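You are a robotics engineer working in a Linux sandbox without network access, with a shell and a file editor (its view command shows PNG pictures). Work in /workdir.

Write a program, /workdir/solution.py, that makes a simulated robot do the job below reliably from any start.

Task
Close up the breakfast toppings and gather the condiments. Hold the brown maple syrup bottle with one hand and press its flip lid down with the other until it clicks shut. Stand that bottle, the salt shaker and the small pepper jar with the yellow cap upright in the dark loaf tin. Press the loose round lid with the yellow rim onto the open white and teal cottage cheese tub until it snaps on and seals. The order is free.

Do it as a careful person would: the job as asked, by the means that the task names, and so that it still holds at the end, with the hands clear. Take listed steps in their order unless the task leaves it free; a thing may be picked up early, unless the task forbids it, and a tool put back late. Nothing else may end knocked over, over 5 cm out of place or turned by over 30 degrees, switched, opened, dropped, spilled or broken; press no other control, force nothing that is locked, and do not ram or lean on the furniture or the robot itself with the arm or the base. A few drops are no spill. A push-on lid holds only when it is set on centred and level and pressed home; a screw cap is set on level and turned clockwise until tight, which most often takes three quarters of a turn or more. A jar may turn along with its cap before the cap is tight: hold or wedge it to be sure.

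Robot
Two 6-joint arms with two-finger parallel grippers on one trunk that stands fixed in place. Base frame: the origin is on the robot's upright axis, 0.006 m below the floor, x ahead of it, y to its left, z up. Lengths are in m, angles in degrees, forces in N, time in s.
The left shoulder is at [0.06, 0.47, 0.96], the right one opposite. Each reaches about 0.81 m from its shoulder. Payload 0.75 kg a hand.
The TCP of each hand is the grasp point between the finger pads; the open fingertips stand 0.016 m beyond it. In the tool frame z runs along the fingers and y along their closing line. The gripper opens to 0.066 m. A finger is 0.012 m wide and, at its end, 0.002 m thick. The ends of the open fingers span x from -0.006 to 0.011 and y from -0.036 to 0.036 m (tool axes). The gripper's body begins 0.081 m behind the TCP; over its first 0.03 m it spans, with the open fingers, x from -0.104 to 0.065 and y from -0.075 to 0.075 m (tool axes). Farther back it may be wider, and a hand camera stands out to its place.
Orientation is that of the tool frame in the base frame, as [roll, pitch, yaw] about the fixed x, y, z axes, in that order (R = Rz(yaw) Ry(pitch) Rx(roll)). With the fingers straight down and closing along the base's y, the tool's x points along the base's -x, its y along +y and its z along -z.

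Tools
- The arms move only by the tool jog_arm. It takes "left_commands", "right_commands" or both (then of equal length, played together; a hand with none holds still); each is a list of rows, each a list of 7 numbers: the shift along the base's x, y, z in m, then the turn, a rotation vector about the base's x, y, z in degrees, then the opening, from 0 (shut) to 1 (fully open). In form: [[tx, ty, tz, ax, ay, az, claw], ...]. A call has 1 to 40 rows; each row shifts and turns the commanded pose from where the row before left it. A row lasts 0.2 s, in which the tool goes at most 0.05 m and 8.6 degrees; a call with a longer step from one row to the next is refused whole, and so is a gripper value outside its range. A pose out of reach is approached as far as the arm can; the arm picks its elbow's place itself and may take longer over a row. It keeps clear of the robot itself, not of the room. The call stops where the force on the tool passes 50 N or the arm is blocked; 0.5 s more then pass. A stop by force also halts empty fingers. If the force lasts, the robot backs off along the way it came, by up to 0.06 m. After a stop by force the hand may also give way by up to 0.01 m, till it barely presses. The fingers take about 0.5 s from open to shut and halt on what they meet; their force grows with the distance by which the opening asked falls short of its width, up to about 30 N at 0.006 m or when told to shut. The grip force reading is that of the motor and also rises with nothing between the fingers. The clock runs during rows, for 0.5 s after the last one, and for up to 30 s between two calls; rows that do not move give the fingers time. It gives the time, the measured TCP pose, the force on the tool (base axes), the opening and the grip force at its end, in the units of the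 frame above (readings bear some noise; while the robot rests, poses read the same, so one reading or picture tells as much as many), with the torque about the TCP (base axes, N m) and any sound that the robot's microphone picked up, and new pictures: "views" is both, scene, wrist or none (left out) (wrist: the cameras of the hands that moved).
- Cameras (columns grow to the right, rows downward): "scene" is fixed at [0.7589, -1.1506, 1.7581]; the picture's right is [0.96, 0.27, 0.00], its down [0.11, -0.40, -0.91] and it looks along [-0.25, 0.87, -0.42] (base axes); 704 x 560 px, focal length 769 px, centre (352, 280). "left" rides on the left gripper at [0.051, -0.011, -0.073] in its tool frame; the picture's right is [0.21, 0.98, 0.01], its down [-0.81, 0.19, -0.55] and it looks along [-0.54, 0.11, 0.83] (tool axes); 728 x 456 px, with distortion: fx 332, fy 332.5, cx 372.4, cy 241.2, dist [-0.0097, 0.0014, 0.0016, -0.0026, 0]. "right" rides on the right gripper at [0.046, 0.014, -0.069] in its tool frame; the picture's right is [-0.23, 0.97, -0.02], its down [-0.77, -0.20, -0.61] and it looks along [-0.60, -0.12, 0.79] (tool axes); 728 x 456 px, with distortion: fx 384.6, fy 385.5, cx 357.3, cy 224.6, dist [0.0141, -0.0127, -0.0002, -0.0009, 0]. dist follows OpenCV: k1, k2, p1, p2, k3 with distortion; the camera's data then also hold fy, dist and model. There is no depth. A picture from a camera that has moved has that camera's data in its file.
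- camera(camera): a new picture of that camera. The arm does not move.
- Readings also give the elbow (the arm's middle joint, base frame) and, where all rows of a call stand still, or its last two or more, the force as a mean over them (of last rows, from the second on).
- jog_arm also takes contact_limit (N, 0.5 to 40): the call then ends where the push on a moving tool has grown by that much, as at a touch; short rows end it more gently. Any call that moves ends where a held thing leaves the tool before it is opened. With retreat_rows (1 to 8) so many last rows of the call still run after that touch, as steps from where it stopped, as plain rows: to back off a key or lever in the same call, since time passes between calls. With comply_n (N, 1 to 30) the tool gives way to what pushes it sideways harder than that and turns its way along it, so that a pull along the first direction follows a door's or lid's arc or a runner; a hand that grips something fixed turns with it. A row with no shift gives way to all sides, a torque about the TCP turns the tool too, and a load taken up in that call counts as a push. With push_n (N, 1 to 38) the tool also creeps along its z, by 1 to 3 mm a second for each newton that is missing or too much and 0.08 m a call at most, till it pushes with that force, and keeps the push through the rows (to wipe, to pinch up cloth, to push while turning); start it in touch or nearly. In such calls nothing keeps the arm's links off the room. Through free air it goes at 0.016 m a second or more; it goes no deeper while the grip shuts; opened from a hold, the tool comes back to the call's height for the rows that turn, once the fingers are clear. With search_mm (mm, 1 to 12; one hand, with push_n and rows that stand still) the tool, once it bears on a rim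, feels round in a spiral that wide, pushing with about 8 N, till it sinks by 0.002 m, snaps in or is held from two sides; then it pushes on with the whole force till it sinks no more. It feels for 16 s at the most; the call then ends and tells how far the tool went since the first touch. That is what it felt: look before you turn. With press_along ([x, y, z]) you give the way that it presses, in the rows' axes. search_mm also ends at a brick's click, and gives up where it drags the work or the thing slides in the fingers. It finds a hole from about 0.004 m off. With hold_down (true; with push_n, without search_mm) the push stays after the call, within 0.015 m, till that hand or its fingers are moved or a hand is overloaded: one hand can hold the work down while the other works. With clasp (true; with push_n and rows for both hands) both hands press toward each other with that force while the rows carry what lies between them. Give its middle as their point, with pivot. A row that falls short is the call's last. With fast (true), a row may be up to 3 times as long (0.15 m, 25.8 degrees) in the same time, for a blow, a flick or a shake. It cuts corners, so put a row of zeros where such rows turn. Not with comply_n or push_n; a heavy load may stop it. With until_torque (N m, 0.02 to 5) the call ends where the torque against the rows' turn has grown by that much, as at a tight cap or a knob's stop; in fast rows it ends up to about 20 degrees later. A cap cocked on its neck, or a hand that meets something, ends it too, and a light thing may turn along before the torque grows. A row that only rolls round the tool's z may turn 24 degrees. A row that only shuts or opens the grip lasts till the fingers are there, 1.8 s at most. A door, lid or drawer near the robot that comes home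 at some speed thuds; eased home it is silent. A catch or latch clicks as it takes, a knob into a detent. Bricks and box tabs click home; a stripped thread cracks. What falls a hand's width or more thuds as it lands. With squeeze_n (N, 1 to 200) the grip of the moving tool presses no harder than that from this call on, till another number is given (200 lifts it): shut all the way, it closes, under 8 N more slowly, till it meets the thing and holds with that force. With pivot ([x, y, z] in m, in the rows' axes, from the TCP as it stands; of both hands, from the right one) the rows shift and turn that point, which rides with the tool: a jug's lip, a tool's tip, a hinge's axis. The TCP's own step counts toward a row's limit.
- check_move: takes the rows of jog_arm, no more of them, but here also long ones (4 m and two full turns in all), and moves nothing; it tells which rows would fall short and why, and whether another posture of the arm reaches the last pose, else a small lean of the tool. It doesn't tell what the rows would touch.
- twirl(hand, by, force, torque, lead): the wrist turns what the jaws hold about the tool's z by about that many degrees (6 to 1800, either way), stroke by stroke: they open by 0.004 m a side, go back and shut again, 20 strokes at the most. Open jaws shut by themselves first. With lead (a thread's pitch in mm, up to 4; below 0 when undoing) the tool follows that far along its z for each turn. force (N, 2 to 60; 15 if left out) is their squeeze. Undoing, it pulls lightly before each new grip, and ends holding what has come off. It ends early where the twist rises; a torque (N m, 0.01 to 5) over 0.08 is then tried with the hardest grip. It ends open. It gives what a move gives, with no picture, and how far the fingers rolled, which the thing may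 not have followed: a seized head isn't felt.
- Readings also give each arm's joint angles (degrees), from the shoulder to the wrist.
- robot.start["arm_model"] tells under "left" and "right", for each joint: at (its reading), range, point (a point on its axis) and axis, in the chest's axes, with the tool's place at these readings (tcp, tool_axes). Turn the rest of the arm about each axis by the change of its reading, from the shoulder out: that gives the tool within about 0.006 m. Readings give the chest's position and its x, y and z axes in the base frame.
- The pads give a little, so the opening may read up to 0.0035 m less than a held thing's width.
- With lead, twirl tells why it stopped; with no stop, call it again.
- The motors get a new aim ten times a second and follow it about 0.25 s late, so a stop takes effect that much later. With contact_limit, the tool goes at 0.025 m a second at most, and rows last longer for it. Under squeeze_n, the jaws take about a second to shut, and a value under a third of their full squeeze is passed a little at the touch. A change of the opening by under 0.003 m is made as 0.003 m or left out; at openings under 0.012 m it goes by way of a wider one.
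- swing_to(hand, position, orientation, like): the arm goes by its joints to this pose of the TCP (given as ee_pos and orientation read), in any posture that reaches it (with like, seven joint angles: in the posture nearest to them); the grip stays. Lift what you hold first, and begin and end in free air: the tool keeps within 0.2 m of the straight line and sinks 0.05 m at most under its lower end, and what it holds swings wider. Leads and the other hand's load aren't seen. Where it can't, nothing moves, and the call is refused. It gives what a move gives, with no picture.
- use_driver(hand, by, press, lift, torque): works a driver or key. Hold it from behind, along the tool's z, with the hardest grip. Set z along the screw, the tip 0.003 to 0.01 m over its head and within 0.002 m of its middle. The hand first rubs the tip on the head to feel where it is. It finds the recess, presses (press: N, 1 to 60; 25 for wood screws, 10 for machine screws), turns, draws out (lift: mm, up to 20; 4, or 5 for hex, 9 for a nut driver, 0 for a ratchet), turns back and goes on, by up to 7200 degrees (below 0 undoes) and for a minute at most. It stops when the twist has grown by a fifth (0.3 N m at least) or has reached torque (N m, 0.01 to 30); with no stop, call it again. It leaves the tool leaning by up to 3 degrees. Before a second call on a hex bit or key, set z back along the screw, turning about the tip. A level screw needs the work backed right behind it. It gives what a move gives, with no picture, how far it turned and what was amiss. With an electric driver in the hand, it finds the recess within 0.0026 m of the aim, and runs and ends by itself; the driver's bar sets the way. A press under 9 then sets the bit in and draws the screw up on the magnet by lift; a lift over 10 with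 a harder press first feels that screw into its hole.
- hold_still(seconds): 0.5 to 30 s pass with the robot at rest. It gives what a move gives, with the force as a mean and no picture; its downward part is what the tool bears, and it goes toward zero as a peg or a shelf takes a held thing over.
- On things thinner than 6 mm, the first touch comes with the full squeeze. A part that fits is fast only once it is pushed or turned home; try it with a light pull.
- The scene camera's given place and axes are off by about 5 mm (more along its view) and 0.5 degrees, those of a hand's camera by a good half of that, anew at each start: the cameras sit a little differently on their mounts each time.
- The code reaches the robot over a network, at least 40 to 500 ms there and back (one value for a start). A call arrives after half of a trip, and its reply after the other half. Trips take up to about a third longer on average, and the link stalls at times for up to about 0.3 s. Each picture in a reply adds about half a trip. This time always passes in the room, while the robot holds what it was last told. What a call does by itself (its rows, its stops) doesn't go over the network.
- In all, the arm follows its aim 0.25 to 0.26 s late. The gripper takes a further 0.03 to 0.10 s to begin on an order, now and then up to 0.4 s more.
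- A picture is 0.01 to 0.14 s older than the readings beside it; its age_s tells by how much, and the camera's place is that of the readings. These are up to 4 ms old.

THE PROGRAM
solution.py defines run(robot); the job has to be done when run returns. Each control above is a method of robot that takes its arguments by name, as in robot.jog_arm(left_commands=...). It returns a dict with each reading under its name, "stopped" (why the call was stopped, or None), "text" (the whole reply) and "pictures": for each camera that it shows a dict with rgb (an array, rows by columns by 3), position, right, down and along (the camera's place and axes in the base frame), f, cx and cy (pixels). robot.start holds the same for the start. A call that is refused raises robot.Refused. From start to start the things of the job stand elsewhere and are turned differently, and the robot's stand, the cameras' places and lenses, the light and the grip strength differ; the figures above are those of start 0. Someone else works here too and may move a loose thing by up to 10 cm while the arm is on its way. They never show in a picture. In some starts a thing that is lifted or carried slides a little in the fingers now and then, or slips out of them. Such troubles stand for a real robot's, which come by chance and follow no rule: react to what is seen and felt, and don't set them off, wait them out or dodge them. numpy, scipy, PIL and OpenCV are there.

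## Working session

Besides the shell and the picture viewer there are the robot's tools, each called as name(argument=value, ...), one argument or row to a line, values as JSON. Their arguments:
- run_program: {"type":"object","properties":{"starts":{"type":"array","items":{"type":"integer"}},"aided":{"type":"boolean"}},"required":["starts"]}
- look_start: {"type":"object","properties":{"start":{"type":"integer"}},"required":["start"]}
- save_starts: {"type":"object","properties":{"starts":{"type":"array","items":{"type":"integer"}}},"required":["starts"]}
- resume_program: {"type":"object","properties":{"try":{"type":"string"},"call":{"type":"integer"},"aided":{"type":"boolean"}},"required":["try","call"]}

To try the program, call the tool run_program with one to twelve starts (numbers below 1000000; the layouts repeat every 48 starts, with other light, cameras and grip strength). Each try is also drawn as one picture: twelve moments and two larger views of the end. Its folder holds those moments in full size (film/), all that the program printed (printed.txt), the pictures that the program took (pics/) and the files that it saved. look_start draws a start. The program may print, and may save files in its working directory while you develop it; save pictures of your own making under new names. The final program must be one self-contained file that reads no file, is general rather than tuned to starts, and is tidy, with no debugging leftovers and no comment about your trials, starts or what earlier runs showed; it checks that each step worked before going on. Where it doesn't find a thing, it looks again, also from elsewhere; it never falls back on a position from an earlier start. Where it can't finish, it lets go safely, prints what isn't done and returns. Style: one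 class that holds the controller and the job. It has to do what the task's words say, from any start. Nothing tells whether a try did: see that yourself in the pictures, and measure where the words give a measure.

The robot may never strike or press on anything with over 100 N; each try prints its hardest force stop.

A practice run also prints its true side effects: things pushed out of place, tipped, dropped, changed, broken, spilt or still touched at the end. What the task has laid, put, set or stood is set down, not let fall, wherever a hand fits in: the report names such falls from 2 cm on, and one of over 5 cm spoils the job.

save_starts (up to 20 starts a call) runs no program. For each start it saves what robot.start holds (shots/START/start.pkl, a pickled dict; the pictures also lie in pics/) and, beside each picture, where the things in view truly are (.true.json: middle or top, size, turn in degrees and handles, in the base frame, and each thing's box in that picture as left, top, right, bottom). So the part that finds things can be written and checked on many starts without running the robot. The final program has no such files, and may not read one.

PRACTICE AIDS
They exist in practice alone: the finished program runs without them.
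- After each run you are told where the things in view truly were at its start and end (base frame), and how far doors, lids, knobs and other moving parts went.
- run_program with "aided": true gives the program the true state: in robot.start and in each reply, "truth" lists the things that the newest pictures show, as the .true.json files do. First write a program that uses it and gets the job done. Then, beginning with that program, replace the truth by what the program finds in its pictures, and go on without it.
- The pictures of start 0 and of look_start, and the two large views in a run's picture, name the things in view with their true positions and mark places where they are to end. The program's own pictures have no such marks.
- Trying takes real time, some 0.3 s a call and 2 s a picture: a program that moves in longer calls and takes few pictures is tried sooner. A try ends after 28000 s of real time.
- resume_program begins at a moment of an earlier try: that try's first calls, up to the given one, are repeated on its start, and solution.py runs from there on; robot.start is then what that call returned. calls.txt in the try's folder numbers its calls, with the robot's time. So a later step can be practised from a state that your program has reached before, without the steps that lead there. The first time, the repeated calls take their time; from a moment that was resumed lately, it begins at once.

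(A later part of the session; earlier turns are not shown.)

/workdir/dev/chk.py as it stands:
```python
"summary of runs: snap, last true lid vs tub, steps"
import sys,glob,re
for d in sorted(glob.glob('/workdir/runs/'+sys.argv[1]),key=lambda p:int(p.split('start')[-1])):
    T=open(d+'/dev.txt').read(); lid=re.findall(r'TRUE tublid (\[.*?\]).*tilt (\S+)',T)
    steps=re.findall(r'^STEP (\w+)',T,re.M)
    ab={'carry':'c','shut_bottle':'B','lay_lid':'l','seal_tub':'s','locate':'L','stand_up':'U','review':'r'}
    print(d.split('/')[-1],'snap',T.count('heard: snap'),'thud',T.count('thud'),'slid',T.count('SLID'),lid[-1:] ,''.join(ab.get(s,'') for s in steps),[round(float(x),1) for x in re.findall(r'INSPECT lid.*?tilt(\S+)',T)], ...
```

run_program(
  starts=[1006,1021,1026,1031,1033,1034,1040,1045,1009,1010,1015,1032],
  aided=true,
)

```text
start 1006: the program ran to its end; ended at 641 s after 280 calls; force stops 0; side effects: none; picture: runs/064_start1006/film.png
truly, at the start (base frame, m): maple flavor bottle middle [0.328, 0.316, 0.897], turned 144.0 degrees; maple flavor bottle flip lid middle [0.31, 0.291, 0.99], turned to 124.9 degrees (shut 0.0, open 150.0); spice jar middle [0.325, -0.002, 0.866], turned -112.0 degrees; salt shaker middle [0.315, -0.085, 0.859], turned 30.0 degrees; dairy tub middle [0.393, -0.267, 0.87], turned 73.0 degrees; lid middle [0.325, -0.002, 0.908], turned -112.0 degrees; lid middle [0.29, -0.183, 0.823], turned -106.0 degrees; loaf tin middle [0.506, 0.051, 0.852], turned 131.0 degrees; cereal bowl middle [0.552, -0.289, 0.849], turned -72.0 degrees
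truly, at the end (base frame, m): maple flavor bottle middle [0.473, 0.088, 0.901], turned -168.0 degrees; maple flavor bottle flip lid middle [0.473, 0.089, 0.984], turned to -0.0 degrees (shut 0.0, open 150.0); loaf tin top [0.506, 0.051, 0.822], turned 131.0 degrees; spice jar middle [0.508, 0.052, 0.87], turned -161.0 degrees; salt shaker middle [0.543, 0.002, 0.863], turned -59.0 degrees; dairy tub middle [0.393, -0.268, 0.87], turned 73.0 degrees; lid middle [0.393, -0.268, 0.921], turned 156.0 degrees; flour ramekin middle [0.354, -0.512, 0.84], turned -48.0 degrees; rolling pin middle [0.371, 0.602, 0.844], turned -80.0 degrees
truly, parts that move: maple flavor bottle flip lid turns from 0 (shut) to 150 (open) degrees: 124.9 at the start, -0 to 124.9 on the way, -0 at the end; island middle drawer slides from 0 (shut) to 378 (open) mm: 0 at the start, 0 to 0 on the way, 0 at the end; island left drawer slides from 0 (shut) to 378 (open) mm: 0 at the start, 0 to 0 on the way, 0 at the end; island right drawer slides from 0 (shut) to 378 (open) mm: 0 at the start, 0 to 0 on the way, 0 at the end
Trouble: the lid slipped out of the clasp
Trouble: the lid slipped out of the clasp
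Trouble: the clasped lid did not get to its goal
All done.

start 1021: the program ran to its end; ended at 546 s after 215 calls; force stops 0; side effects: yoghurt/cap is still touched; picture: runs/064_start1021/film.png
truly, at the start (base frame, m): maple flavor bottle middle [0.294, 0.184, 0.869], turned 65.0 degrees; maple flavor bottle flip lid middle [0.263, 0.198, 0.956], turned to 142.1 degrees (shut 0.0, open 150.0); loaf tin top [0.487, 0.174, 0.796], turned -37.0 degrees; spice jar middle [0.393, 0.363, 0.838], turned 119.0 degrees; salt shaker middle [0.243, -0.048, 0.834], turned -157.0 degrees; dairy tub middle [0.42, -0.169, 0.843], turned 94.0 degrees; lid middle [0.393, 0.363, 0.879], turned 119.0 degrees; loaf tin middle [0.487, 0.174, 0.824], turned -37.0 degrees; flour ramekin middle [0.394, -0.407, 0.813], turned -32.0 degrees; pastry blender middle [0.38, -0.613, 0.804], turned -89.0 degrees; teaspoon middle [0.523, -0.413, 0.799], turned -24.0 degrees
truly, at the end (base frame, m): maple flavor bottle middle [0.445, 0.204, 0.873], turned 24.0 degrees; maple flavor bottle flip lid middle [0.445, 0.204, 0.954], turned to -0.0 degrees (shut 0.0, open 150.0); loaf tin top [0.487, 0.174, 0.796], turned -37.0 degrees; spice jar middle [0.489, 0.174, 0.842], turned -178.0 degrees; salt shaker middle [0.538, 0.136, 0.837], turned -174.0 degrees; dairy tub middle [0.398, -0.238, 0.843], turned 92.0 degrees; lid middle [0.42, -0.168, 0.922], turned -25.0 degrees; cereal bowl middle [0.583, -0.201, 0.821], turned -68.0 degrees; flour ramekin middle [0.394, -0.407, 0.813], turned -32.0 degrees; teaspoon middle [0.523, -0.413, 0.799], turned -24.0 degrees; lid middle [0.489, 0.174, 0.883], turned -178.0 degrees; loaf tin middle [0.487, 0.174, 0.824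], turned -37.0 degrees; plastic measuring cup middle [0.777, -0.153, 0.833], turned -147.0 degrees; butter pack middle [0.731, -0.391, 0.812], turned -122.0 degrees; pastry blender middle [0.38, -0.613, 0.804], turned -89.0 degrees; kitchen scale middle [0.599, -0.601, 0.8], turned -86.0 degrees
truly, parts that move: maple flavor bottle flip lid turns from 0 (shut) to 150 (open) degrees: 142.1 at the start, -0 to 142.1 on the way, -0 at the end; island middle drawer slides from 0 (shut) to 370 (open) mm: 0 at the start, 0 to 0 on the way, 0 at the end
Trouble: the lid slipped out of the clasp
Trouble: the lid slipped out of the clasp
Trouble: the clasped lid did not get to its goal
gave up (dev)

start 1026: the program ran to its end; ended at 641 s after 265 calls; force stops 0; side effects: none; picture: runs/064_start1026/film.png
truly, at the start (base frame, m): maple flavor bottle middle [0.38, 0.012, 0.909], turned -64.0 degrees; maple flavor bottle flip lid middle [0.407, 0.026, 1.004], turned to 121.6 degrees (shut 0.0, open 150.0); loaf tin top [0.595, 0.176, 0.833], turned -179.0 degrees; spice jar middle [0.399, 0.178, 0.877], turned -26.0 degrees; salt shaker middle [0.288, 0.022, 0.869], turned 100.0 degrees; dairy tub middle [0.549, -0.162, 0.882], turned 37.0 degrees; lid middle [0.399, 0.178, 0.92], turned -26.0 degrees; lid middle [0.367, -0.176, 0.834], turned -130.0 degrees; loaf tin middle [0.595, 0.176, 0.863], turned -179.0 degrees; cereal bowl middle [0.552, -0.33, 0.863], turned -129.0 degrees
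truly, at the end (base frame, m): maple flavor bottle middle [0.539, 0.174, 0.913], turned 63.0 degrees; maple flavor bottle flip lid middle [0.539, 0.174, 0.997], turned to -0.0 degrees (shut 0.0, open 150.0); loaf tin top [0.595, 0.176, 0.833], turned -179.0 degrees; spice jar middle [0.594, 0.176, 0.881], turned -45.0 degrees; salt shaker middle [0.662, 0.177, 0.873], turned 75.0 degrees; dairy tub middle [0.554, -0.158, 0.882], turned 38.0 degrees; flour ramekin middle [0.342, -0.551, 0.851], turned -145.0 degrees; rolling pin middle [0.37, 0.641, 0.858], turned -76.0 degrees
truly, parts that move: maple flavor bottle flip lid turns from 0 (shut) to 150 (open) degrees: 121.6 at the start, -0 to 121.6 on the way, -0 at the end; island middle drawer slides from 0 (shut) to 385 (open) mm: 0 at the start, 0 to 0 on the way, 0 at the end
Trouble: something was moved
All done.

start 1031: the program ran to its end; ended at 807 s after 305 calls; force stops 0; side effects: none; picture: runs/064_start1031/film.png
truly, at the start (base frame, m): maple flavor bottle middle [0.413, -0.022, 0.876], turned -35.0 degrees; maple flavor bottle flip lid middle [0.432, 0.005, 0.964], turned to 141.6 degrees (shut 0.0, open 150.0); loaf tin top [0.612, 0.077, 0.802], turned 176.0 degrees; spice jar middle [0.307, 0.252, 0.845], turned -168.0 degrees; salt shaker middle [0.462, -0.121, 0.842], turned -119.0 degrees; dairy tub middle [0.496, -0.241, 0.85], turned -90.0 degrees; lid middle [0.307, 0.252, 0.887], turned -168.0 degrees; lid middle [0.363, -0.306, 0.803], turned -40.0 degrees; flour ramekin middle [0.377, -0.456, 0.82], turned -145.0 degrees; loaf tin middle [0.612, 0.077, 0.831], turned 176.0 degrees
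truly, at the end (base frame, m): maple flavor bottle middle [0.668, 0.073, 0.88], turned 57.0 degrees; maple flavor bottle flip lid middle [0.668, 0.072, 0.962], turned to -0.0 degrees (shut 0.0, open 150.0); loaf tin top [0.612, 0.077, 0.802], turned 176.0 degrees; spice jar middle [0.554, 0.081, 0.849], turned -52.0 degrees; salt shaker middle [0.614, 0.076, 0.845], turned 158.0 degrees; dairy tub middle [0.496, -0.241, 0.85], turned -90.0 degrees; rolling pin middle [0.361, 0.532, 0.823], turned -69.0 degrees; flour ramekin middle [0.377, -0.456, 0.82], turned -145.0 degrees
truly, parts that move: maple flavor bottle flip lid turns from 0 (shut) to 150 (open) degrees: 141.6 at the start, -0 to 141.7 on the way, -0 at the end; island middle drawer slides from 0 (shut) to 375 (open) mm: 0 at the start, 0 to 0 on the way, 0 at the end; island left drawer slides from 0 (shut) to 375 (open) mm: 0 at the start, 0 to 0 on the way, 0 at the end; island right drawer slides from 0 (shut) to 375 (open) mm: 0 at the start, 0 to 0 on the way, 0 at the end
All done.

start 1033: the program ran to its end; ended at 702 s after 274 calls; force stops 0; side effects: none; picture: runs/064_start1033/film.png
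truly, at the start (base frame, m): maple flavor bottle middle [0.35, 0.152, 0.908], turned 154.0 degrees; maple flavor bottle flip lid middle [0.338, 0.127, 1.005], turned to 108.1 degrees (shut 0.0, open 150.0); loaf tin top [0.52, 0.008, 0.832], turned -88.0 degrees; spice jar middle [0.323, 0.248, 0.876], turned 113.0 degrees; salt shaker middle [0.323, 0.048, 0.869], turned 123.0 degrees; dairy tub middle [0.496, -0.181, 0.881], turned 146.0 degrees; lid middle [0.323, 0.248, 0.919], turned 113.0 degrees; lid middle [0.368, -0.216, 0.833], turned -148.0 degrees; loaf tin middle [0.52, 0.008, 0.862], turned -88.0 degrees
truly, at the end (base frame, m): maple flavor bottle middle [0.513, 0.066, 0.912], turned -166.0 degrees; maple flavor bottle flip lid middle [0.513, 0.066, 0.996], turned to -0.0 degrees (shut 0.0, open 150.0); loaf tin top [0.52, 0.008, 0.832], turned -88.0 degrees; spice jar middle [0.523, 0.017, 0.88], turned -180.0 degrees; salt shaker middle [0.521, -0.043, 0.873], turned 116.0 degrees; dairy tub middle [0.496, -0.181, 0.881], turned 146.0 degrees; flour ramekin middle [0.359, -0.517, 0.851], turned -93.0 degrees
truly, parts that move: maple flavor bottle flip lid turns from 0 (shut) to 150 (open) degrees: 108.1 at the start, -0 to 108.1 on the way, -0 at the end; island middle drawer slides from 0 (shut) to 382 (open) mm: 0 at the start, 0 to 0 on the way, 0 at the end
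All done.

start 1034: the program ran to its end; ended at 647 s after 228 calls; force stops 0; side effects: none; picture: runs/064_start1034/film.png
truly, at the start (base frame, m): maple flavor bottle middle [0.362, 0.269, 0.863], turned 120.0 degrees; maple flavor bottle flip lid middle [0.34, 0.256, 0.957], turned to 105.9 degrees (shut 0.0, open 150.0); loaf tin top [0.581, 0.092, 0.79], turned 29.0 degrees; spice jar middle [0.335, 0.125, 0.832], turned 82.0 degrees; salt shaker middle [0.383, 0.062, 0.827], turned 163.0 degrees; dairy tub middle [0.42, -0.118, 0.837], turned 146.0 degrees; lid middle [0.335, 0.125, 0.874], turned 82.0 degrees; lid middle [0.307, -0.118, 0.791], turned -112.0 degrees; loaf tin middle [0.581, 0.092, 0.819], turned 29.0 degrees; cereal bowl middle [0.529, -0.287, 0.816], turned -137.0 degrees
truly, at the end (base frame, m): maple flavor bottle middle [0.536, 0.065, 0.867], turned 109.0 degrees; maple flavor bottle flip lid middle [0.536, 0.065, 0.948], turned to -0.0 degrees (shut 0.0, open 150.0); loaf tin top [0.581, 0.092, 0.79], turned 29.0 degrees; spice jar middle [0.58, 0.092, 0.836], turned 11.0 degrees; salt shaker middle [0.637, 0.121, 0.831], turned 92.0 degrees; dairy tub middle [0.421, -0.12, 0.837], turned 147.0 degrees; flour ramekin middle [0.297, -0.445, 0.808], turned -149.0 degrees
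truly, parts that move: maple flavor bottle flip lid turns from 0 (shut) to 150 (open) degrees: 105.9 at the start, -0 to 106 on the way, -0 at the end; island middle drawer slides from 0 (shut) to 369 (open) mm: 0 at the start, 0 to 0 on the way, 0 at the end
All done.

start 1040: the program ran to its end; ended at 606 s after 267 calls; force stops 0; side effects: none; picture: runs/064_start1040/film.png
truly, at the start (base frame, m): maple flavor bottle middle [0.304, 0.038, 0.866], turned 175.0 degrees; maple flavor bottle flip lid middle [0.301, 0.007, 0.956], turned to 128.4 degrees (shut 0.0, open 150.0); loaf tin top [0.603, 0.092, 0.793], turned 52.0 degrees; spice jar middle [0.353, 0.266, 0.836], turned 74.0 degrees; salt shaker middle [0.394, -0.068, 0.831], turned -99.0 degrees; dairy tub middle [0.442, -0.19, 0.84], turned -103.0 degrees; lid middle [0.353, 0.266, 0.877], turned 74.0 degrees; lid middle [0.333, -0.236, 0.794], turned -116.0 degrees; loaf tin middle [0.603, 0.092, 0.822], turned 52.0 degrees
truly, at the end (base frame, m): maple flavor bottle middle [0.565, 0.042, 0.87], turned -69.0 degrees; maple flavor bottle flip lid middle [0.565, 0.042, 0.951], turned to -0.0 degrees (shut 0.0, open 150.0); loaf tin top [0.603, 0.092, 0.793], turned 52.0 degrees; spice jar middle [0.592, 0.09, 0.839], turned 6.0 degrees; salt shaker middle [0.636, 0.119, 0.835], turned -47.0 degrees; dairy tub middle [0.443, -0.19, 0.84], turned -103.0 degrees; rolling pin middle [0.429, 0.476, 0.814], turned -49.0 degrees; flour ramekin middle [0.288, -0.571, 0.811], turned -144.0 degrees
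truly, parts that move: maple flavor bottle flip lid turns from 0 (shut) to 150 (open) degrees: 128.4 at the start, -0 to 128.4 on the way, -0 at the end; island middle drawer slides from 0 (shut) to 369 (open) mm: 0 at the start, 0 to 0 on the way, 0 at the end
All done.

start 1045: the program ran to its end; ended at 569 s after 255 calls; force stops 0; side effects: none; picture: runs/064_start1045/film.png
truly, at the start (base frame, m): maple flavor bottle middle [0.275, 0.08, 0.877], turned 61.0 degrees; maple flavor bottle flip lid middle [0.246, 0.096, 0.965], turned to 138.4 degrees (shut 0.0, open 150.0); loaf tin top [0.479, 0.173, 0.805], turned -34.0 degrees; spice jar middle [0.275, 0.188, 0.847], turned 66.0 degrees; salt shaker middle [0.401, -0.095, 0.842], turned -59.0 degrees; dairy tub middle [0.557, -0.174, 0.851], turned 5.0 degrees; lid middle [0.275, 0.188, 0.888], turned 66.0 degrees; lid middle [0.318, -0.211, 0.805], turned -97.0 degrees; loaf tin middle [0.479, 0.173, 0.833], turned -34.0 degrees; rolling pin middle [0.285, 0.481, 0.824], turned -102.0 degrees
truly, at the end (base frame, m): maple flavor bottle middle [0.439, 0.202, 0.881], turned -176.0 degrees; maple flavor bottle flip lid middle [0.439, 0.202, 0.962], turned to -0.0 degrees (shut 0.0, open 150.0); loaf tin top [0.479, 0.173, 0.804], turned -34.0 degrees; spice jar middle [0.483, 0.161, 0.851], turned 131.0 degrees; salt shaker middle [0.53, 0.136, 0.846], turned -92.0 degrees; dairy tub middle [0.554, -0.167, 0.851], turned 4.0 degrees; rolling pin middle [0.285, 0.481, 0.824], turned -102.0 degrees; flour ramekin middle [0.391, -0.592, 0.822], turned -129.0 degrees
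truly, parts that move: maple flavor bottle flip lid turns from 0 (shut) to 150 (open) degrees: 138.4 at the start, 0 to 138.4 on the way, -0 at the end; island middle drawer slides from 0 (shut) to 369 (open) mm: 0 at the start, 0 to 0 on the way, 0 at the end
All done.

start 1009: the program ran to its end; ended at 593 s after 243 calls; force stops 0; side effects: none; picture: runs/064_start1009/film.png
truly, at the start (base frame, m): maple flavor bottle middle [0.359, 0.012, 0.975], turned -98.0 degrees; maple flavor bottle flip lid middle [0.395, 0.007, 1.073], turned to 137.3 degrees (shut 0.0, open 150.0); spice jar middle [0.48, 0.266, 0.94], turned -63.0 degrees; salt shaker middle [0.287, -0.074, 0.937], turned 20.0 degrees; dairy tub middle [0.484, -0.208, 0.945], turned -16.0 degrees; rolling pin middle [0.37, 0.603, 0.918], turned -58.0 degrees; lid middle [0.48, 0.266, 0.986], turned -63.0 degrees; lid middle [0.35, -0.267, 0.894], turned -95.0 degrees
truly, at the end (base frame, m): maple flavor bottle middle [0.489, 0.062, 0.979], turned -101.0 degrees; maple flavor bottle flip lid middle [0.489, 0.062, 1.069], turned to -0.0 degrees (shut 0.0, open 150.0); spice jar middle [0.542, 0.041, 0.945], turned -146.0 degrees; salt shaker middle [0.606, 0.015, 0.941], turned 17.0 degrees; dairy tub middle [0.475, -0.266, 0.945], turned -19.0 degrees; rolling pin middle [0.37, 0.603, 0.918], turned -58.0 degrees; lid middle [0.542, 0.041, 0.991], turned -146.0 degrees; lid middle [0.583, -0.262, 0.939], turned -123.0 degrees; loaf tin middle [0.543, 0.039, 0.925], turned 158.0 degrees
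truly, parts that move: maple flavor bottle flip lid turns from 0 (shut) to 150 (open) degrees: 137.3 at the start, -0 to 137.4 on the way, -0 at the end; island middle drawer slides from 0 (shut) to 413 (open) mm: 0 at the start, 0 to 0 on the way, 0 at the end; island left drawer slides from 0 (shut) to 413 (open) mm: 0 at the start, 0 to 0 on the way, 0 at the end; island right drawer slides from 0 (shut) to 413 (open) mm: 0 at the start, 0 to 0 on the way, 0 at the end
Trouble: the lid is not on the tub
Trouble: the lid is not to be seen
Trouble: the lid is not to be seen
gave up (dev)

start 1010: the program ran to its end; ended at 608 s after 222 calls; force stops 0; side effects: none; picture: runs/064_start1010/film.png
truly, at the start (base frame, m): maple flavor bottle middle [0.302, 0.664, 0.997], turned -77.0 degrees; maple flavor bottle flip lid middle [0.338, 0.673, 1.099], turned to 134.7 degrees (shut 0.0, open 150.0); spice jar middle [0.385, 0.449, 0.961], turned 141.0 degrees; salt shaker middle [0.392, 0.724, 0.954], turned 101.0 degrees; dairy tub middle [0.598, 0.345, 0.966], turned -144.0 degrees; lid middle [0.385, 0.449, 1.009], turned 141.0 degrees; pastry blender middle [0.502, -0.299, 0.923], turned -86.0 degrees; lid middle [0.427, 0.214, 0.913], turned -58.0 degrees; kitchen scale tare button middle [0.663, -0.339, 0.929], slid to -0.0 (shut 0.0, open 0.002)
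truly, at the end (base frame, m): maple flavor bottle middle [0.535, 0.672, 1.001], turned -72.0 degrees; maple flavor bottle flip lid middle [0.535, 0.672, 1.094], turned to -0.0 degrees (shut 0.0, open 150.0); spice jar middle [0.569, 0.724, 0.966], turned -106.0 degrees; salt shaker middle [0.612, 0.782, 0.958], turned -144.0 degrees; dairy tub middle [0.595, 0.341, 0.966], turned -145.0 degrees; lid middle [0.595, 0.341, 1.023], turned -32.0 degrees; pastry blender middle [0.502, -0.299, 0.923], turned -86.0 degrees; lid middle [0.569, 0.724, 1.013], turned -106.0 degrees
truly, parts that move: maple flavor bottle flip lid turns from 0 (shut) to 150 (open) degrees: 134.7 at the start, -0 to 134.7 on the way, -0 at the end; kitchen scale tare button slides from 0 (shut) to 2 (open) mm: -0 at the start, -0 to -0 on the way, -0 at the end; island middle drawer slides from 0 (shut) to 426 (open) mm: 0 at the start, 0 to 0 on the way, 0 at the end; island right drawer slides from 0 (shut) to 426 (open) mm: 0 at the start, 0 to 0 on the way, 0 at the end
All done.

start 1015: the program ran to its end; ended at 647 s after 276 calls; force stops 0; side effects: none; picture: runs/064_start1015/film.png
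truly, at the start (base frame, m): maple flavor bottle middle [0.278, 0.165, 0.989], turned -56.0 degrees; maple flavor bottle flip lid middle [0.302, 0.181, 1.097], turned to 104.6 degrees (shut 0.0, open 150.0); loaf tin top [0.523, 0.111, 0.905], turned 136.0 degrees; spice jar middle [0.269, 0.357, 0.954], turned -137.0 degrees; salt shaker middle [0.324, -0.058, 0.947], turned 174.0 degrees; dairy tub middle [0.474, -0.113, 0.959], turned -156.0 degrees; lid middle [0.269, 0.357, 1.001], turned -137.0 degrees; flour ramekin middle [0.375, -0.633, 0.925], turned -137.0 degrees; lid middle [0.355, -0.217, 0.906], turned -141.0 degrees; teaspoon middle [0.576, -0.515, 0.908], turned 20.0 degrees; loaf tin middle [0.523, 0.111, 0.938], turned 136.0 degrees; pastry blender middle [0.421, -0.793, 0.914], turned -89.0 degrees; cereal bowl middle [0.64, -0.315, 0.94], turned -126.0 degrees
truly, at the end (base frame, m): maple flavor bottle middle [0.487, 0.146, 0.993], turned -88.0 degrees; maple flavor bottle flip lid middle [0.486, 0.146, 1.086], turned to -0.0 degrees (shut 0.0, open 150.0); spice jar middle [0.532, 0.103, 0.958], turned 142.0 degrees; salt shaker middle [0.579, 0.067, 0.951], turned 104.0 degrees; dairy tub middle [0.473, -0.113, 0.959], turned -155.0 degrees; flour ramekin middle [0.375, -0.633, 0.925], turned -137.0 degrees; rolling pin middle [0.364, 0.665, 0.931], turned -89.0 degrees
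truly, parts that move: maple flavor bottle flip lid turns from 0 (shut) to 150 (open) degrees: 104.6 at the start, -0 to 104.6 on the way, -0 at the end; island middle drawer slides from 0 (shut) to 423 (open) mm: 0 at the start, 0 to 0 on the way, 0 at the end; island left drawer slides from 0 (shut) to 423 (open) mm: -0 at the start, -0 to -0 on the way, -0 at the end; island right drawer slides from 0 (shut) to 423 (open) mm: 0 at the start, 0 to 0 on the way, 0 at the end
Trouble: a move fell short: stopped in row 5 (left hand): the held thing left the tool; the commanded pose is now the measured one
All done.

start 1032: the program ran to its end; ended at 822 s after 333 calls; force stops 0; side effects: none; picture: runs/064_start1032/film.png
truly, at the start (base frame, m): maple flavor bottle middle [0.399, 0.544, 0.991], turned -51.0 degrees; maple flavor bottle flip lid middle [0.427, 0.567, 1.091], turned to 137.3 degrees (shut 0.0, open 150.0); loaf tin top [0.72, 0.488, 0.909], turned -4.0 degrees; spice jar middle [0.366, 0.454, 0.957], turned 138.0 degrees; salt shaker middle [0.473, 0.697, 0.949], turned 150.0 degrees; dairy tub middle [0.619, 0.312, 0.962], turned -44.0 degrees; pastry blender middle [0.417, -0.374, 0.919], turned -97.0 degrees; lid middle [0.366, 0.454, 1.003], turned 138.0 degrees; kitchen scale tare button middle [0.568, -0.443, 0.925], slid to -0.0 (shut 0.0, open 0.002); lid middle [0.442, 0.221, 0.91], turned -67.0 degrees; kitchen scale middle [0.661, -0.392, 0.914], turned -94.0 degrees; flour ramekin middle [0.412, -0.108, 0.929], turned -122.0 degrees
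truly, at the end (base frame, m): maple flavor bottle middle [0.659, 0.491, 0.996], turned -85.0 degrees; maple flavor bottle flip lid middle [0.658, 0.491, 1.087], turned to -0.0 degrees (shut 0.0, open 150.0); spice jar middle [0.712, 0.499, 0.961], turned 104.0 degrees; dairy tub middle [0.607, 0.308, 0.962], turned -43.0 degrees; pastry blender middle [0.417, -0.374, 0.919], turned -97.0 degrees; lid middle [0.607, 0.308, 1.018], turned -39.0 degrees; kitchen scale tare button middle [0.568, -0.443, 0.925], slid to -0.0 (shut 0.0, open 0.002)
truly, parts that move: maple flavor bottle flip lid turns from 0 (shut) to 150 (open) degrees: 137.3 at the start, -0 to 137.3 on the way, -0 at the end; kitchen scale tare button slides from 0 (shut) to 2 (open) mm: -0 at the start, -0 to -0 on the way, -0 at the end; island middle drawer slides from 0 (shut) to 417 (open) mm: 0 at the start, 0 to 0 on the way, 0 at the end; island left drawer slides from 0 (shut) to 417 (open) mm: -0 at the start, -0 to -0 on the way, -0 at the end; island right drawer slides from 0 (shut) to 417 (open) mm: 0 at the start, 0 to 0 on the way, 0 at the end
Trouble: a move fell short: stopped in row 4 (left hand): the held thing left the tool; the commanded pose is now the measured one
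Trouble: a move fell short: stopped in row 7 (left hand): the held thing left the tool; the commanded pose is now the measured one
All done.
```

```bash
cd /workdir/dev && python chk.py '064*' | cut -c1-330; for s in 1006 1021; do echo == $s; grep -n "CLASPED\|TROUBLE\|NOTICED\|CLASPPLAN\|TRUE dairy" ../runs/064_start$s/dev.txt | cut -c1-150 | head -42; done
```

```text
064_start1006 snap 1 thud 0 slid 2 [('[0.392, -0.268, 0.922]', '0')] ccBBcllLlssr [2.2, 0.2] ["the lid slipped out of the clasp')", "the lid slipped out of the clasp')", "the clasped lid did not get to its goal')"] []
064_start1009 snap 0 thud 0 slid 0 [('[0.583, -0.262, 0.939]', '107')] ccBBcllsLLL [] ["the lid is not on the tub')", "the lid is not to be seen')", "the lid is not to be seen')", "the lid is not to be seen')"] []
064_start1010 snap 1 thud 0 slid 0 [('[0.595, 0.341, 1.023]', '0')] ccBBcllsssr [4.1, 0.1, 0.1] [] []
064_start1015 snap 1 thud 0 slid 2 [('[0.474, -0.113, 1.017]', '0')] cLUccBcllsssr [4.6, 0.1, 0.1] ['a move fell short: stopped in row 5 (left hand): t'] []
064_start1021 snap 0 thud 0 slid 0 [('[0.42, -0.168, 0.922]', '0')] ccBBclLl [] ["the lid slipped out of the clasp')", "the lid slipped out of the clasp')", "the clasped lid did not get to its goal')", "something was moved')"] ['tub']
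064_start1026 snap 1 thud 0 slid 0 [('[0.554, -0.158, 0.933]', '0')] cLccBcllsssr [5.8, 0.2, 0.2] ["something was moved')"] ['salt']
064_start1031 snap 1 thud 0 slid 2 [('[0.496, -0.241, 0.901]', '0')] cccBBclllsssr [6.5, 0.4, 0.3] [] []
064_start1032 snap 1 thud 0 slid 2 [('[0.607, 0.308, 1.018]', '0')] cLUccLUcBBcllsssr [6.1, 0.6, 0.5] ['a move fell short: stopped in row 4 (left hand): t', 'a move fell short: stopped in row 7 (left hand): t'] []
064_start1033 snap 1 thud 0 slid 2 [('[0.496, -0.181, 0.932]', '0')] ccBcllssssr [7.3, 7.4, 0.3, 0.7] [] []
064_start1034 snap 1 thud 0 slid 0 [('[0.42, -0.12, 0.887]', '0')] ccBBclssr [0.5, 0.3] [] []
064_start1040 snap 1 thud 0 slid 1 [('[0.443, -0.191, 0.89]', '0')] ccBclllsssr [4.0, 0.4, 0.2] [] []
064_start1045 snap 1 thud 0 slid 1 [('[0.554, -0.167, 0.901]', '0')] ccBcllsssr [4.1, 0.2, 0.3] [] []
== 1006
208:CLASPPLAN 6.2 [0.06   0.1039 0.    ] -36
209:CLASPPLAN to 5.5 [ 0.1636 -0.12    0.833 ] -56
231:CLASPPLAN 1.6 [0. 0. 0.] -37
232:CLASPPLAN to 5.5 [ 0.1636 -0.12    0.833 ] -56
252:CLASPED z 0.818 true [8. 8. 1.] tilt 0 w 0.0344 2.1
255:CLASPED z 0.82 true [10.  9. -1.] tilt 1 w 0.0279 1.6
258:CLASPED z 0.823 true [ 8.  9. -2.] tilt 2 w 0.0279 1.7
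261:CLASPED z 0.825 true [9. 7. 3.] tilt 1 w 0.0283 3.0
264:CLASPED z 0.834 true [8. 6. 4.] tilt 0 w 0.0283 2.5
267:CLASPED z 0.843 true [8. 7. 3.] tilt 1 w 0.0281 2.1
270:CLASPED z 0.852 true [9. 7. 3.] tilt 0 w 0.0283 2.5
273:CLASPED z 0.861 true [9. 7. 5.] tilt 0 w 0.0281 2.2
276:CLASPED z 0.862 true [10.  6.  5.] tilt 0 w 0.0281 1.9
279:CLASPED z 0.862 true [8. 7. 3.] tilt 1 w 0.0281 1.6
282:CLASPED z 0.862 true [8. 7. 4.] tilt 1 w 0.0279 1.5
285:CLASPED z 0.862 true [9. 8. 2.] tilt 1 w 0.0281 2.1
288:CLASPED z 0.862 true [9. 6. 3.] tilt 1 w 0.0281 2.1
291:CLASPED z 0.861 true [7. 6. 3.] tilt 1 w 0.0281 2.1
294:CLASPED z 0.861 true [8. 6. 2.] tilt 1 w 0.0281 2.0
297:CLASPED z 0.861 true [10.  6.  4.] tilt 1 w 0.0283 2.3
300:CLASPED z 0.861 true [9. 7. 2.] tilt 1 w 0.0283 2.4
303:CLASPED z 0.861 true [8. 7. 3.] tilt 2 w 0.0281 2.8
306:CLASPED z 0.861 true [8. 7. 3.] tilt 1 w 0.0286 3.2
309:CLASPED z 0.861 true [9. 6. 3.] tilt 1 w 0.0283 2.7
312:CLASPED z 0.861 true [8. 6. 4.] tilt 1 w 0.0283 2.0
315:CLASPED z 0.861 true [8. 6. 4.] tilt 1 w 0.0283 2.6
318:CLASPED z 0.861 true [9. 6. 2.] tilt 1 w 0.0283 2.4
321:CLASPED z 0.861 true [8. 6. 3.] tilt 3 w 0.0286 3.5
324:CLASPED z 0.861 true [8. 7. 1.] tilt 5 w 0.0288 3.3
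327:CLASPED z 0.861 true [9. 7. 3.] tilt 2 w 0.0286 2.7
330:CLASPED z 0.861 true [8. 6. 4.] tilt 1 w 0.0286 3.4
333:CLASPED z 0.861 true [8. 6. 3.] tilt 1 w 0.0286 3.8
336:CLASPED z 0.861 true [8. 7. 5.] tilt 2 w 0.0286 3.9
340:CLASPED z 0.858 true [7. 6. 5.] tilt 1 w 0.0288 3.4
343:CLASPED z 0.854 true [7. 6. 3.] tilt 1 w 0.0288 3.5
346:CLASPED z 0.851 true [8. 8. 5.] tilt 2 w 0.0288 3.8
349:CLASPED z 0.847 true [8. 7. 2.] tilt 5 w 0.029 4.6
352:TROUBLE RuntimeError('the lid slipped out of the clasp')
356:TROUBLE RuntimeError('the lid slipped out of the clasp')
361:TROUBLE RuntimeError('the clasped lid did not get to its goal')
424:      TRUE dairy tub [0.393, -0.269, 0.871] by [ 0. -2.  1.] tilt 1 yaw 73.0 
428:      TRUE dairy tub [0.393, -0.268, 0.87] by [ 1.  1. -1.] tilt 0 yaw 73.0 
== 1021
212:CLASPPLAN 2.6 [0. 0. 0.] -96
213:CLASPPLAN to 2.4 [ 0.4184 -0.1681  0.8889] -60
232:CLASPED z 0.795 true [ 2. -1. -2.] tilt 1 w 0.0588 1.8
235:CLASPED z 0.798 true [ 2. -0. -3.] tilt 3 w 0.05 2.2
238:CLASPED z 0.8 true [ 3.  1. -2.] tilt 3 w 0.05 2.1
241:CLASPED z 0.803 true [ 4.  0. -2.] tilt 2 w 0.0474 2.4
244:CLASPED z 0.814 true [ 2.  0. -3.] tilt 0 w 0.0476 3.2
247:CLASPED z 0.825 true [  3.   1. -34.] tilt 0 w 0.0308 0.2
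249:TROUBLE RuntimeError('the lid slipped out of the clasp')
252:TROUBLE RuntimeError('the lid slipped out of the clasp')
256:TROUBLE RuntimeError('the clasped lid did not get to its goal')
278:CLASPPLAN 2.9 [0. 0. 0.] -96
279:CLASPPLAN to 2.4 [ 0.4184 -0.1681  0.8889] -60
298:CLASPED z 0.794 true [ 2. -1. -1.] tilt 1 w 0.0537 1.9
301:CLASPED z 0.796 true [ 2.  0. -2.] tilt 4 w 0.0486 2.1
304:CLASPED z 0.799 true [ 3.  1. -2.] tilt 5 w 0.0485 2.0
307:CLASPED z 0.801 true [ 2. -0. -1.] tilt 1 w 0.0485 2.7
310:CLASPED z 0.812 true [ 1. -3.  1.] tilt 1 w 0.0457 2.0
313:CLASPED z 0.824 true [ 1. -0. -0.] tilt 0 w 0.0459 2.8
316:CLASPED z 0.835 true [2. 1. 0.] tilt 2 w 0.0461 2.9
319:CLASPED z 0.847 true [ 4. -2.  1.] tilt 2 w 0.0459 2.6
322:CLASPED z 0.859 true [ 2. -0.  2.] tilt 1 w 0.0457 2.2
325:CLASPED z 0.87 true [2. 2. 0.] tilt 4 w 0.0457 2.1
328:CLASPED z 0.882 true [ 2. -1.  1.] tilt 1 w 0.0457 2.1
331:CLASPED z 0.894 true [ 2.  1. -0.] tilt 0 w 0.0459 2.1
334:CLASPED z 0.905 true [ 2. -0.  1.] tilt 0 w 0.0457 2.2
337:CLASPED z 0.917 true [ 2. -0.  2.] tilt 1 w 0.0457 1.5
340:CLASPED z 0.917 true [ 2. -0.  3.] tilt 2 w 0.0457 2.1
343:CLASPED z 0.917 true [ 3. -0.  1.] tilt 2 w 0.0457 2.2
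346:CLASPED z 0.917 true [3. 0. 1.] tilt 0 w 0.0457 1.7
349:CLASPED z 0.917 true [1. 0. 0.] tilt 0 w 0.0457 1.7
352:CLASPED z 0.917 true [ 1.  0. -1.] tilt 0 w 0.0457 2.1
354:      TRUE dairy tub [0.418, -0.177, 0.843] by [-2. -8.  0.] tilt 0 yaw 94.0 
356:CLASPED z 0.917 true [ 2. -1.  1.] tilt 1 w 0.0457 1.8
358:      TRUE dairy tub [0.398, -0.238, 0.843] by [-20. -61.   0.] tilt 0 yaw 92.0 
360:CLASPED z 0.917 true [2. 1. 1.] tilt 0 w 0.0457 1.7
363:CLASPED z 0.917 true [ 2. -0.  0.] tilt 1 w 0.0457 2.1
366:CLASPED z 0.917 true [ 2. -1.  1.] tilt 0 w 0.0422 2.3
369:CLASPED z 0.917 true [2. 0. 1.] tilt 0 w 0.0422 1.7
372:CLASPED z 0.917 true [1. 0. 2.] tilt 2 w 0.0422 1.3
375:CLASPED z 0.917 true [ 2. -2.  1.] tilt 1 w 0.0422 1.3
378:CLASPED z 0.917 true [1. 1. 2.] tilt 1 w 0.0422 2.0
```

```bash
cd /workdir/dev && sed -n 240,252p ../runs/064_start1006/dev.txt | cut -c1-260; echo ...; sed -n 347,364p ../runs/064_start1006/dev.txt | cut -c1-260; echo; sed -n 222,252p ../runs/064_start1021/dev.txt | cut -c1-230
```

```text
  #159 394.7 clasp_lid/touch_down/push r6 [0.4015, -0.1011, 0.8321] F[0.5, 0.6, 7.9] w0.0582 0.1  
  #160 396.3 lay_lid/clasp_lid/push r5 [0.4008, -0.1, 0.8327] F[15.7, 6.3, 4.7] w0.059 1.0  
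  #161 398.5 touch_down/take_steps/line l8 [0.3303, -0.0445, 0.8605] F[0.9, -4.6, 4.9] w0.0657 0.1  
  #162 399.6 take_steps/line/settle l3 [0.332, -0.0446, 0.8645] F[-3.1, 9.0, 3.6] w0.0657 0.0  
  #163 400.8 touch_down/take_steps/line l3 [0.3297, -0.0462, 0.8508] F[-6.1, 10.5, 11.0] w0.0651 0.2  
  #164 402.6 clasp_lid/touch_down/push l6 [0.3301, -0.0465, 0.851] F[-2.4, 1.0, 8.8] w0.0659 0.8  
  #165 404.1 lay_lid/clasp_lid/push l5 [0.3401, -0.0559, 0.8508] F[-5.5, 12.5, 4.7] w0.0657 0.0  
      TRUE tublid [0.356, -0.081, 0.823] by [ 4. -3.  0.] tilt 0 yaw -107.0 
  #166 411.9 lay_lid/clasp_lid/set_fingers l12 [0.3386, -0.0559, 0.8483] F[-6.3, 10.4, 4.0] w0.0409 2.5  
      TRUE tublid [0.363, -0.083, 0.823] by [ 7. -2.  0.] tilt 0 yaw -111.0 
STEP bring []
  #167 413.4 lead_clasp/step_clasp/step_clasp l2 [0.3369, -0.0535, 0.8427] F[-3.5, -2.1, 4.9] w0.0344 2.1 r2 [0.4004, -0.1003, 0.8327] F[13.2, 4.1, -1.0] w0.0588 0.1  
CLASPED z 0.818 true [8. 8. 1.] tilt 0 w 0.0344 2.1
...
  #200 445.8 lead_clasp/step_clasp/step_clasp l2 [0.1563, -0.0722, 0.8678] F[-5.5, 24.2, 3.9] w0.029 4.6 r2 [0.1954, -0.1391, 0.868] F[5.2, -5.9, 7.8] w0.0596 2.0  
      TRUE tublid [0.172, -0.113, 0.854] by [ 0. -1. -6.] tilt 5 yaw -131.0 
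CLASPED z 0.847 true [8. 7. 2.] tilt 5 w 0.029 4.6
  #201 447.3 lead_clasp/step_clasp/step_clasp l2 [0.1562, -0.0727, 0.8671] F[-5.1, 14.2, 4.4] w0.0246 4.6 r2 [0.1966, -0.1413, 0.863] F[7.3, -5.7, 6.5] w0.0598 2.4  
      TRUE tublid [0.173, -0.115, 0.851] by [ 1. -2. -3.] tilt 1 yaw -131.0 
TROUBLE RuntimeError('the lid slipped out of the clasp')
STEP lead_clasp ['right']
  #202 448.4 lead_clasp/step_clasp/step_clasp l2 [0.1561, -0.0712, 0.8654] F[-4.2, -3.0, -8.6] w0.0246 4.7 r2 [0.1957, -0.1403, 0.8698] F[3.5, -9.7, -2.6] w0.0598 3.4  
      TRUE tublid [0.172, -0.113, 0.854] by [-1.  2.  3.] tilt 7 yaw -132.0 
TROUBLE RuntimeError('the lid slipped out of the clasp')
  #203 449.7 attempt/lay_lid/clasp_lid l3 [0.1629, -0.0712, 0.8692] F[-0.8, -5.3, -8.1] w0.0659 0.1 r3 [0.1909, -0.1358, 0.8717] F[0.8, -0.9, -7.9] w0.0659 0.0  
      TRUE tublid [0.172, -0.109, 0.837] by [  0.   4. -17.] tilt 0 yaw -132.0 
  #204 451.5 lay_lid/clasp_lid/line l6 [0.1487, -0.0509, 0.8851] F[1.2, -17.7, -6.1] w0.0659 0.0  
  #205 453.3 lay_lid/clasp_lid/line r6 [0.2076, -0.1599, 0.8828] F[6.3, 11.2, -5.4] w0.0659 0.1  
TROUBLE RuntimeError('the clasped lid did not get to its goal')
STEP let_go ['left']
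  #206 454.0 attempt/let_go/relax l1 [0.1477, -0.0506, 0.8855] F[0.9, -5.1, -2.6] w0.0659 0.1  
STEP let_go ['right']

      TRUE tublid [0.307, -0.133, 0.796] by [2. 3. 0.] tilt 0 yaw -61.0 
  #143 392.7 touch_down/take_steps/line l8 [0.3163, -0.0925, 0.8485] F[-8.3, 13.0, 4.0] w0.066 0.0  
  #144 394.1 touch_down/take_steps/line l3 [0.3162, -0.0924, 0.8316] F[-6.9, 10.9, 4.9] w0.066 0.1  
  #145 396.2 clasp_lid/touch_down/push l6 [0.3166, -0.0932, 0.8308] F[-7.7, 13.4, 8.9] w0.066 0.0  
  #146 398.1 lay_lid/clasp_lid/push l5 [0.3204, -0.1016, 0.8307] F[-9.9, 19.5, 5.8] w0.066 0.0  
      TRUE tublid [0.308, -0.135, 0.796] by [ 1. -2.  0.] tilt 0 yaw -62.0 
  #147 406.1 lay_lid/clasp_lid/set_fingers l12 [0.3208, -0.101, 0.8294] F[-7.3, 15.8, 5.8] w0.0626 1.8  
STEP bring []
  #148 407.8 lead_clasp/step_clasp/step_clasp l2 [0.3197, -0.1011, 0.8304] F[4.5, -0.7, -3.8] w0.0588 1.8 r2 [0.2957, -0.1772, 0.8095] F[8.6, 5.8, -9.6] w0.0593 1.3  
      TRUE tublid [0.307, -0.137, 0.798] by [-1. -1.  2.] tilt 1 yaw -62.0 
CLASPED z 0.795 true [ 2. -1. -2.] tilt 1 w 0.0588 1.8
  #149 409.6 lead_clasp/step_clasp/step_clasp l2 [0.3204, -0.0975, 0.8258] F[12.0, -13.0, -7.2] w0.05 2.2 r2 [0.296, -0.1767, 0.8136] F[-1.5, -6.2, -11.6] w0.0593 1.2  
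      TRUE tublid [0.307, -0.136, 0.799] by [0. 1. 1.] tilt 3 yaw -62.0 
CLASPED z 0.798 true [ 2. -0. -3.] tilt 3 w 0.05 2.2
  #150 411.0 lead_clasp/step_clasp/step_clasp l2 [0.3218, -0.0955, 0.8298] F[12.0, -13.5, -8.4] w0.05 2.1 r2 [0.2977, -0.1749, 0.8174] F[-1.6, -7.1, -11.9] w0.0593 1.4  
      TRUE tublid [0.308, -0.135, 0.803] by [1. 1. 4.] tilt 3 yaw -62.0 
CLASPED z 0.8 true [ 3.  1. -2.] tilt 3 w 0.05 2.1
  #151 412.3 lead_clasp/step_clasp/step_clasp l2 [0.3219, -0.0949, 0.8324] F[10.1, -9.0, -9.3] w0.0474 2.4 r2 [0.2982, -0.1752, 0.8191] F[11.2, 5.4, -8.9] w0.0593 1.6  
      TRUE tublid [0.309, -0.135, 0.805] by [1. 0. 2.] tilt 2 yaw -62.0 
CLASPED z 0.803 true [ 4.  0. -2.] tilt 2 w 0.0474 2.4
  #152 413.5 lead_clasp/step_clasp/step_clasp l2 [0.3213, -0.0952, 0.8441] F[-0.8, 6.9, -9.7] w0.0476 3.2 r2 [0.2977, -0.1753, 0.8289] F[-1.3, -8.8, -11.6] w0.0593 1.7  
      TRUE tublid [0.308, -0.135, 0.816] by [-1.  0. 11.] tilt 0 yaw -62.0 
CLASPED z 0.814 true [ 2.  0. -3.] tilt 0 w 0.0476 3.2
  #153 415.8 lead_clasp/step_clasp/step_clasp l2 [0.3217, -0.0999, 0.8669] F[0.2, -2.7, -7.0] w0.0308 0.2 r2 [0.2967, -0.1706, 0.8455] F[0.1, 0.2, -8.5] w0.0587 0.1  
      TRUE tublid [0.309, -0.134, 0.796] by [  1.   1. -20.] tilt 0 yaw -61.0 
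CLASPED z 0.825 true [  3.   1. -34.] tilt 0 w 0.0308 0.2
  #154 417.1 lead_clasp/step_clasp/step_clasp l2 [0.3226, -0.1057, 0.8711] F[-9.6, 16.7, 2.3] w0.0187 0.1 r2 [0.2978, -0.1736, 0.8527] F[-2.7, -1.0, -11.5] w0.0587 0.0  
TROUBLE RuntimeError('the lid slipped out of the clasp')
STEP lead_clasp ['right']
  #155 418.3 lead_clasp/step_clasp/step_clasp l2 [0.3211, -0.106, 0.8656] F[-11.0, 17.7, 1.8] w0.0187 0.0 r2 [0.2983, -0.1735, 0.8607] F[-1.6, -1.3, -11.2] w0.0587 0.0  
TROUBLE RuntimeError('the lid slipped out of the clasp')
```

```bash
cd /workdir/dev && n=$(grep -n "lower_lid" ../runs/064_start1009/dev.txt | head -1 | cut -d: -f1); sed -n "$n,\$p" ../runs/064_start1009/dev.txt | cut -c1-200 | head -60
```

```text
  #165 421.2 lower_lid/hover/go r19 [0.4585, -0.2044, 1.0785] F[-9.4, -11.7, -2.2] w0.0087 33.3  
      TRUE tublid [0.506, -0.214, 1.064] by [198.  53. 115.] tilt 21 yaw -114.0 
  #166 422.1 confirm/confirm/take_pictures r1 [0.4585, -0.2044, 1.0786] F[-8.6, -12.0, -2.7] w0.0087 32.9  
CONFIRM tub [ 0.4874 -0.2117  0.8885] yaw0 tilt0.0 fit0.66/0.66 s9.7 shift [-0.2  0.1  0. ]
  #167 424.4 lower_lid/take_steps/line r7 [0.457, -0.2085, 1.0468] F[0.3, 3.4, 6.1] w0.0087 32.5  
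      TRUE tublid [0.505, -0.217, 1.032] by [ -1.  -3. -32.] tilt 21 yaw -114.0 
  #168 425.2 confirm/confirm/take_pictures r1 [0.457, -0.2085, 1.0468] F[0.2, 3.1, 6.6] w0.0087 32.7  
CONFIRM tub [ 0.4874 -0.2117  0.8885] yaw0 tilt0.0 fit0.66/0.66 s9.7 shift [-0.  0.  0.]
  #169 426.9 lower_lid/take_steps/line r4 [0.4527, -0.2081, 1.0365] F[2.9, 3.5, 4.4] w0.0107 0.1  
      TRUE tublid [0.583, -0.262, 0.939] by [ 78. -45. -93.] tilt 107 yaw -123.0 
  #170 428.1 take_steps/line/settle r3 [0.4509, -0.2051, 1.0368] F[4.1, 2.8, 3.3] w0.0107 0.0  
  #171 429.4 take_steps/line/settle r3 [0.4518, -0.2048, 1.0393] F[2.8, 3.7, 4.7] w0.0107 0.0  
  #172 430.8 lower_lid/take_steps/line r4 [0.4474, -0.2048, 1.0315] F[2.2, 1.4, 5.0] w0.0145 0.1  
  #173 432.1 take_steps/line/settle r3 [0.4457, -0.2049, 1.0256] F[-3.0, -4.8, 2.7] w0.0145 0.0  
  #174 433.4 take_steps/line/settle r3 [0.4468, -0.2045, 1.025] F[-3.7, -2.0, 3.1] w0.0145 0.1  
  #175 434.6 take_steps/line/settle r3 [0.448, -0.2043, 1.0277] F[-0.9, -3.4, 2.8] w0.0145 0.1  
  #176 436.0 lower_lid/take_steps/line r4 [0.4482, -0.2055, 1.0215] F[2.8, 1.1, 6.2] w0.0215 0.0  
  #177 437.3 take_steps/line/settle r3 [0.4473, -0.2063, 1.019] F[0.1, -1.7, 3.4] w0.0215 0.1  
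  #178 439.0 lower_lid/take_steps/line r5 [0.4414, -0.2001, 1.0195] F[-1.5, -0.4, -8.7] w0.0255 0.0  
  #179 440.2 take_steps/line/settle r3 [0.4418, -0.201, 1.0197] F[-0.2, -0.8, -8.9] w0.0255 0.1  
  #180 441.8 lower_lid/take_steps/line r4 [0.4351, -0.1999, 1.0226] F[-1.0, 0.2, -8.0] w0.0296 0.1  
  #181 443.6 lower_lid/take_steps/line r6 [0.4345, -0.1978, 1.0258] F[-1.2, 0.9, -8.1] w0.0377 0.1  
  #182 445.7 lower_lid/take_steps/line r7 [0.4367, -0.1978, 1.0288] F[-9.4, -10.6, -5.0] w0.0476 0.1  
      TRUE dairy tub [0.475, -0.266, 0.945] by [ -9. -58.   0.] tilt 0 yaw -19.0 
  #183 447.1 lower_lid/take_steps/line r4 [0.4284, -0.1935, 1.0289] F[-9.9, -11.6, -5.9] w0.0516 0.1  
STATE at call 183 cpu 90
STEP seal_tub []
  #184 450.8 inspect_lid/look_at/go r14 [0.4234, -0.2393, 1.0963] F[-12.6, -7.2, -6.9] w0.0655 0.1  
  #185 451.6 inspect_lid/look_at/take_pictures r1 [0.4234, -0.2393, 1.0963] F[-13.1, -7.6, -7.2] w0.0655 0.0  
  #186 456.9 inspect_lid/look_at/go r22 [0.4364, -0.1714, 1.0919] F[-14.6, -12.4, -11.4] w0.0655 0.1  
  #187 457.8 inspect_lid/look_at/take_pictures r1 [0.4369, -0.1713, 1.0911] F[-14.5, -12.7, -10.2] w0.0655 0.1  
  #188 462.4 inspect_lid/look_at/go r19 [0.5178, -0.2449, 1.1179] F[-26.0, -6.2, -14.5] w0.0655 0.1  
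  #189 463.2 inspect_lid/look_at/take_pictures r1 [0.5179, -0.2449, 1.1179] F[-26.4, -5.4, -13.3] w0.0655 0.1  
TROUBLE RuntimeError('the lid is not on the tub')
STEP let_go ['right']
  #190 464.8 attempt/let_go/relax r1 [0.5169, -0.2459, 1.1231] F[-26.7, -7.0, -14.5] w0.0655 0.0  
STEP let_go ['left']
  #191 465.7 attempt/let_go/relax l1 [0.2668, 0.4648, 1.2342] F[-3.1, 0.7, -6.9] w0.0661 0.1  
STATE at call 191 cpu 91
STEP locate ['lid']
  #192 468.3 locate/look_at/go r9 [0.5018, -0.285, 1.1352] F[20.0, 2.2, 7.5] w0.0655 0.2  
  #193 469.1 locate/look_at/take_pictures r1 [0.5018, -0.285, 1.1352] F[19.7, 2.1, 8.1] w0.0655 0.1  
  #194 473.4 locate/look_at/go r17 [0.3868, -0.2077, 1.1326] F[12.3, 9.3, 8.5] w0.0655 0.2  
  #195 474.3 locate/look_at/take_pictures r1 [0.3868, -0.2077, 1.1326] F[10.7, 8.8, 9.1] w0.0655 0.1  
  #196 476.7 locate/look_at/go r6 [0.3698, -0.1858, 1.1829] F[-9.6, -11.6, -13.1] w0.0655 0.1  
  #197 477.5 locate/look_at/take_pictures r1 [0.3698, -0.1858, 1.1829] F[-9.9, -10.3, -13.4] w0.0655 0.1  
  #198 482.8 locate/look_at/go r22 [0.4226, -0.3401, 1.1736] F[12.2, -0.2, 7.3] w0.0655 0.1  
  #199 483.6 locate/look_at/take_pictures r1 [0.4226, -0.3401, 1.1736] F[12.6, 0.3, 8.1] w0.0655 0.1  
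  #200 485.8 locate/look_at/go r7 [0.4723, -0.3766, 1.1465] F[-13.2, 3.9, -6.6] w0.0655 0.1  
  #201 486.6 locate/look_at/take_pictures r1 [0.4723, -0.3766, 1.1465] F[-12.0, 4.1, -5.6] w0.0655 0.0  
  #202 492.8 locate/look_at/go r16 [0.3737, -0.2961, 1.2663] F[1.3, 0.0, -8.8] w0.0655 0.1  
  #203 493.7 locate/look_at/take_pictures r1 [0.3737, -0.2961, 1.2663] F[0.7, -0.4, -8.3] w0.0655 0.2  
  #204 497.8 locate/look_at/go r16 [0.2733, -0.1615, 1.1949] F[-4.0, -13.0, -14.1] w0.0655 0.0  
  #205 498.6 locate/look_at/take_pictures r1 [0.2733, -0.1615, 1.1949] F[-4.8, -14.5, -15.2] w0.0655 0.1  
  #206 504.6 locate/look_at/go r26 [0.4441, -0.4192, 1.2087] F[15.0, -1.3, 12.1] w0.0655 0.0  
  #207 505.5 locate/look_at/take_pictures r1 [0.4441, -0.4192, 1.2087] F[14.9, -1.2, 12.0] w0.0655 0.1  
TROUBLE RuntimeError('the lid is not to be seen')
STEP let_go ['right']
  #208 510.7 attempt/let_go/relax r1 [0.4431, -0.4181, 1.2098] F[-8.0, 1.9, -11.4] w0.0655 0.1  
STEP let_go ['left']
```

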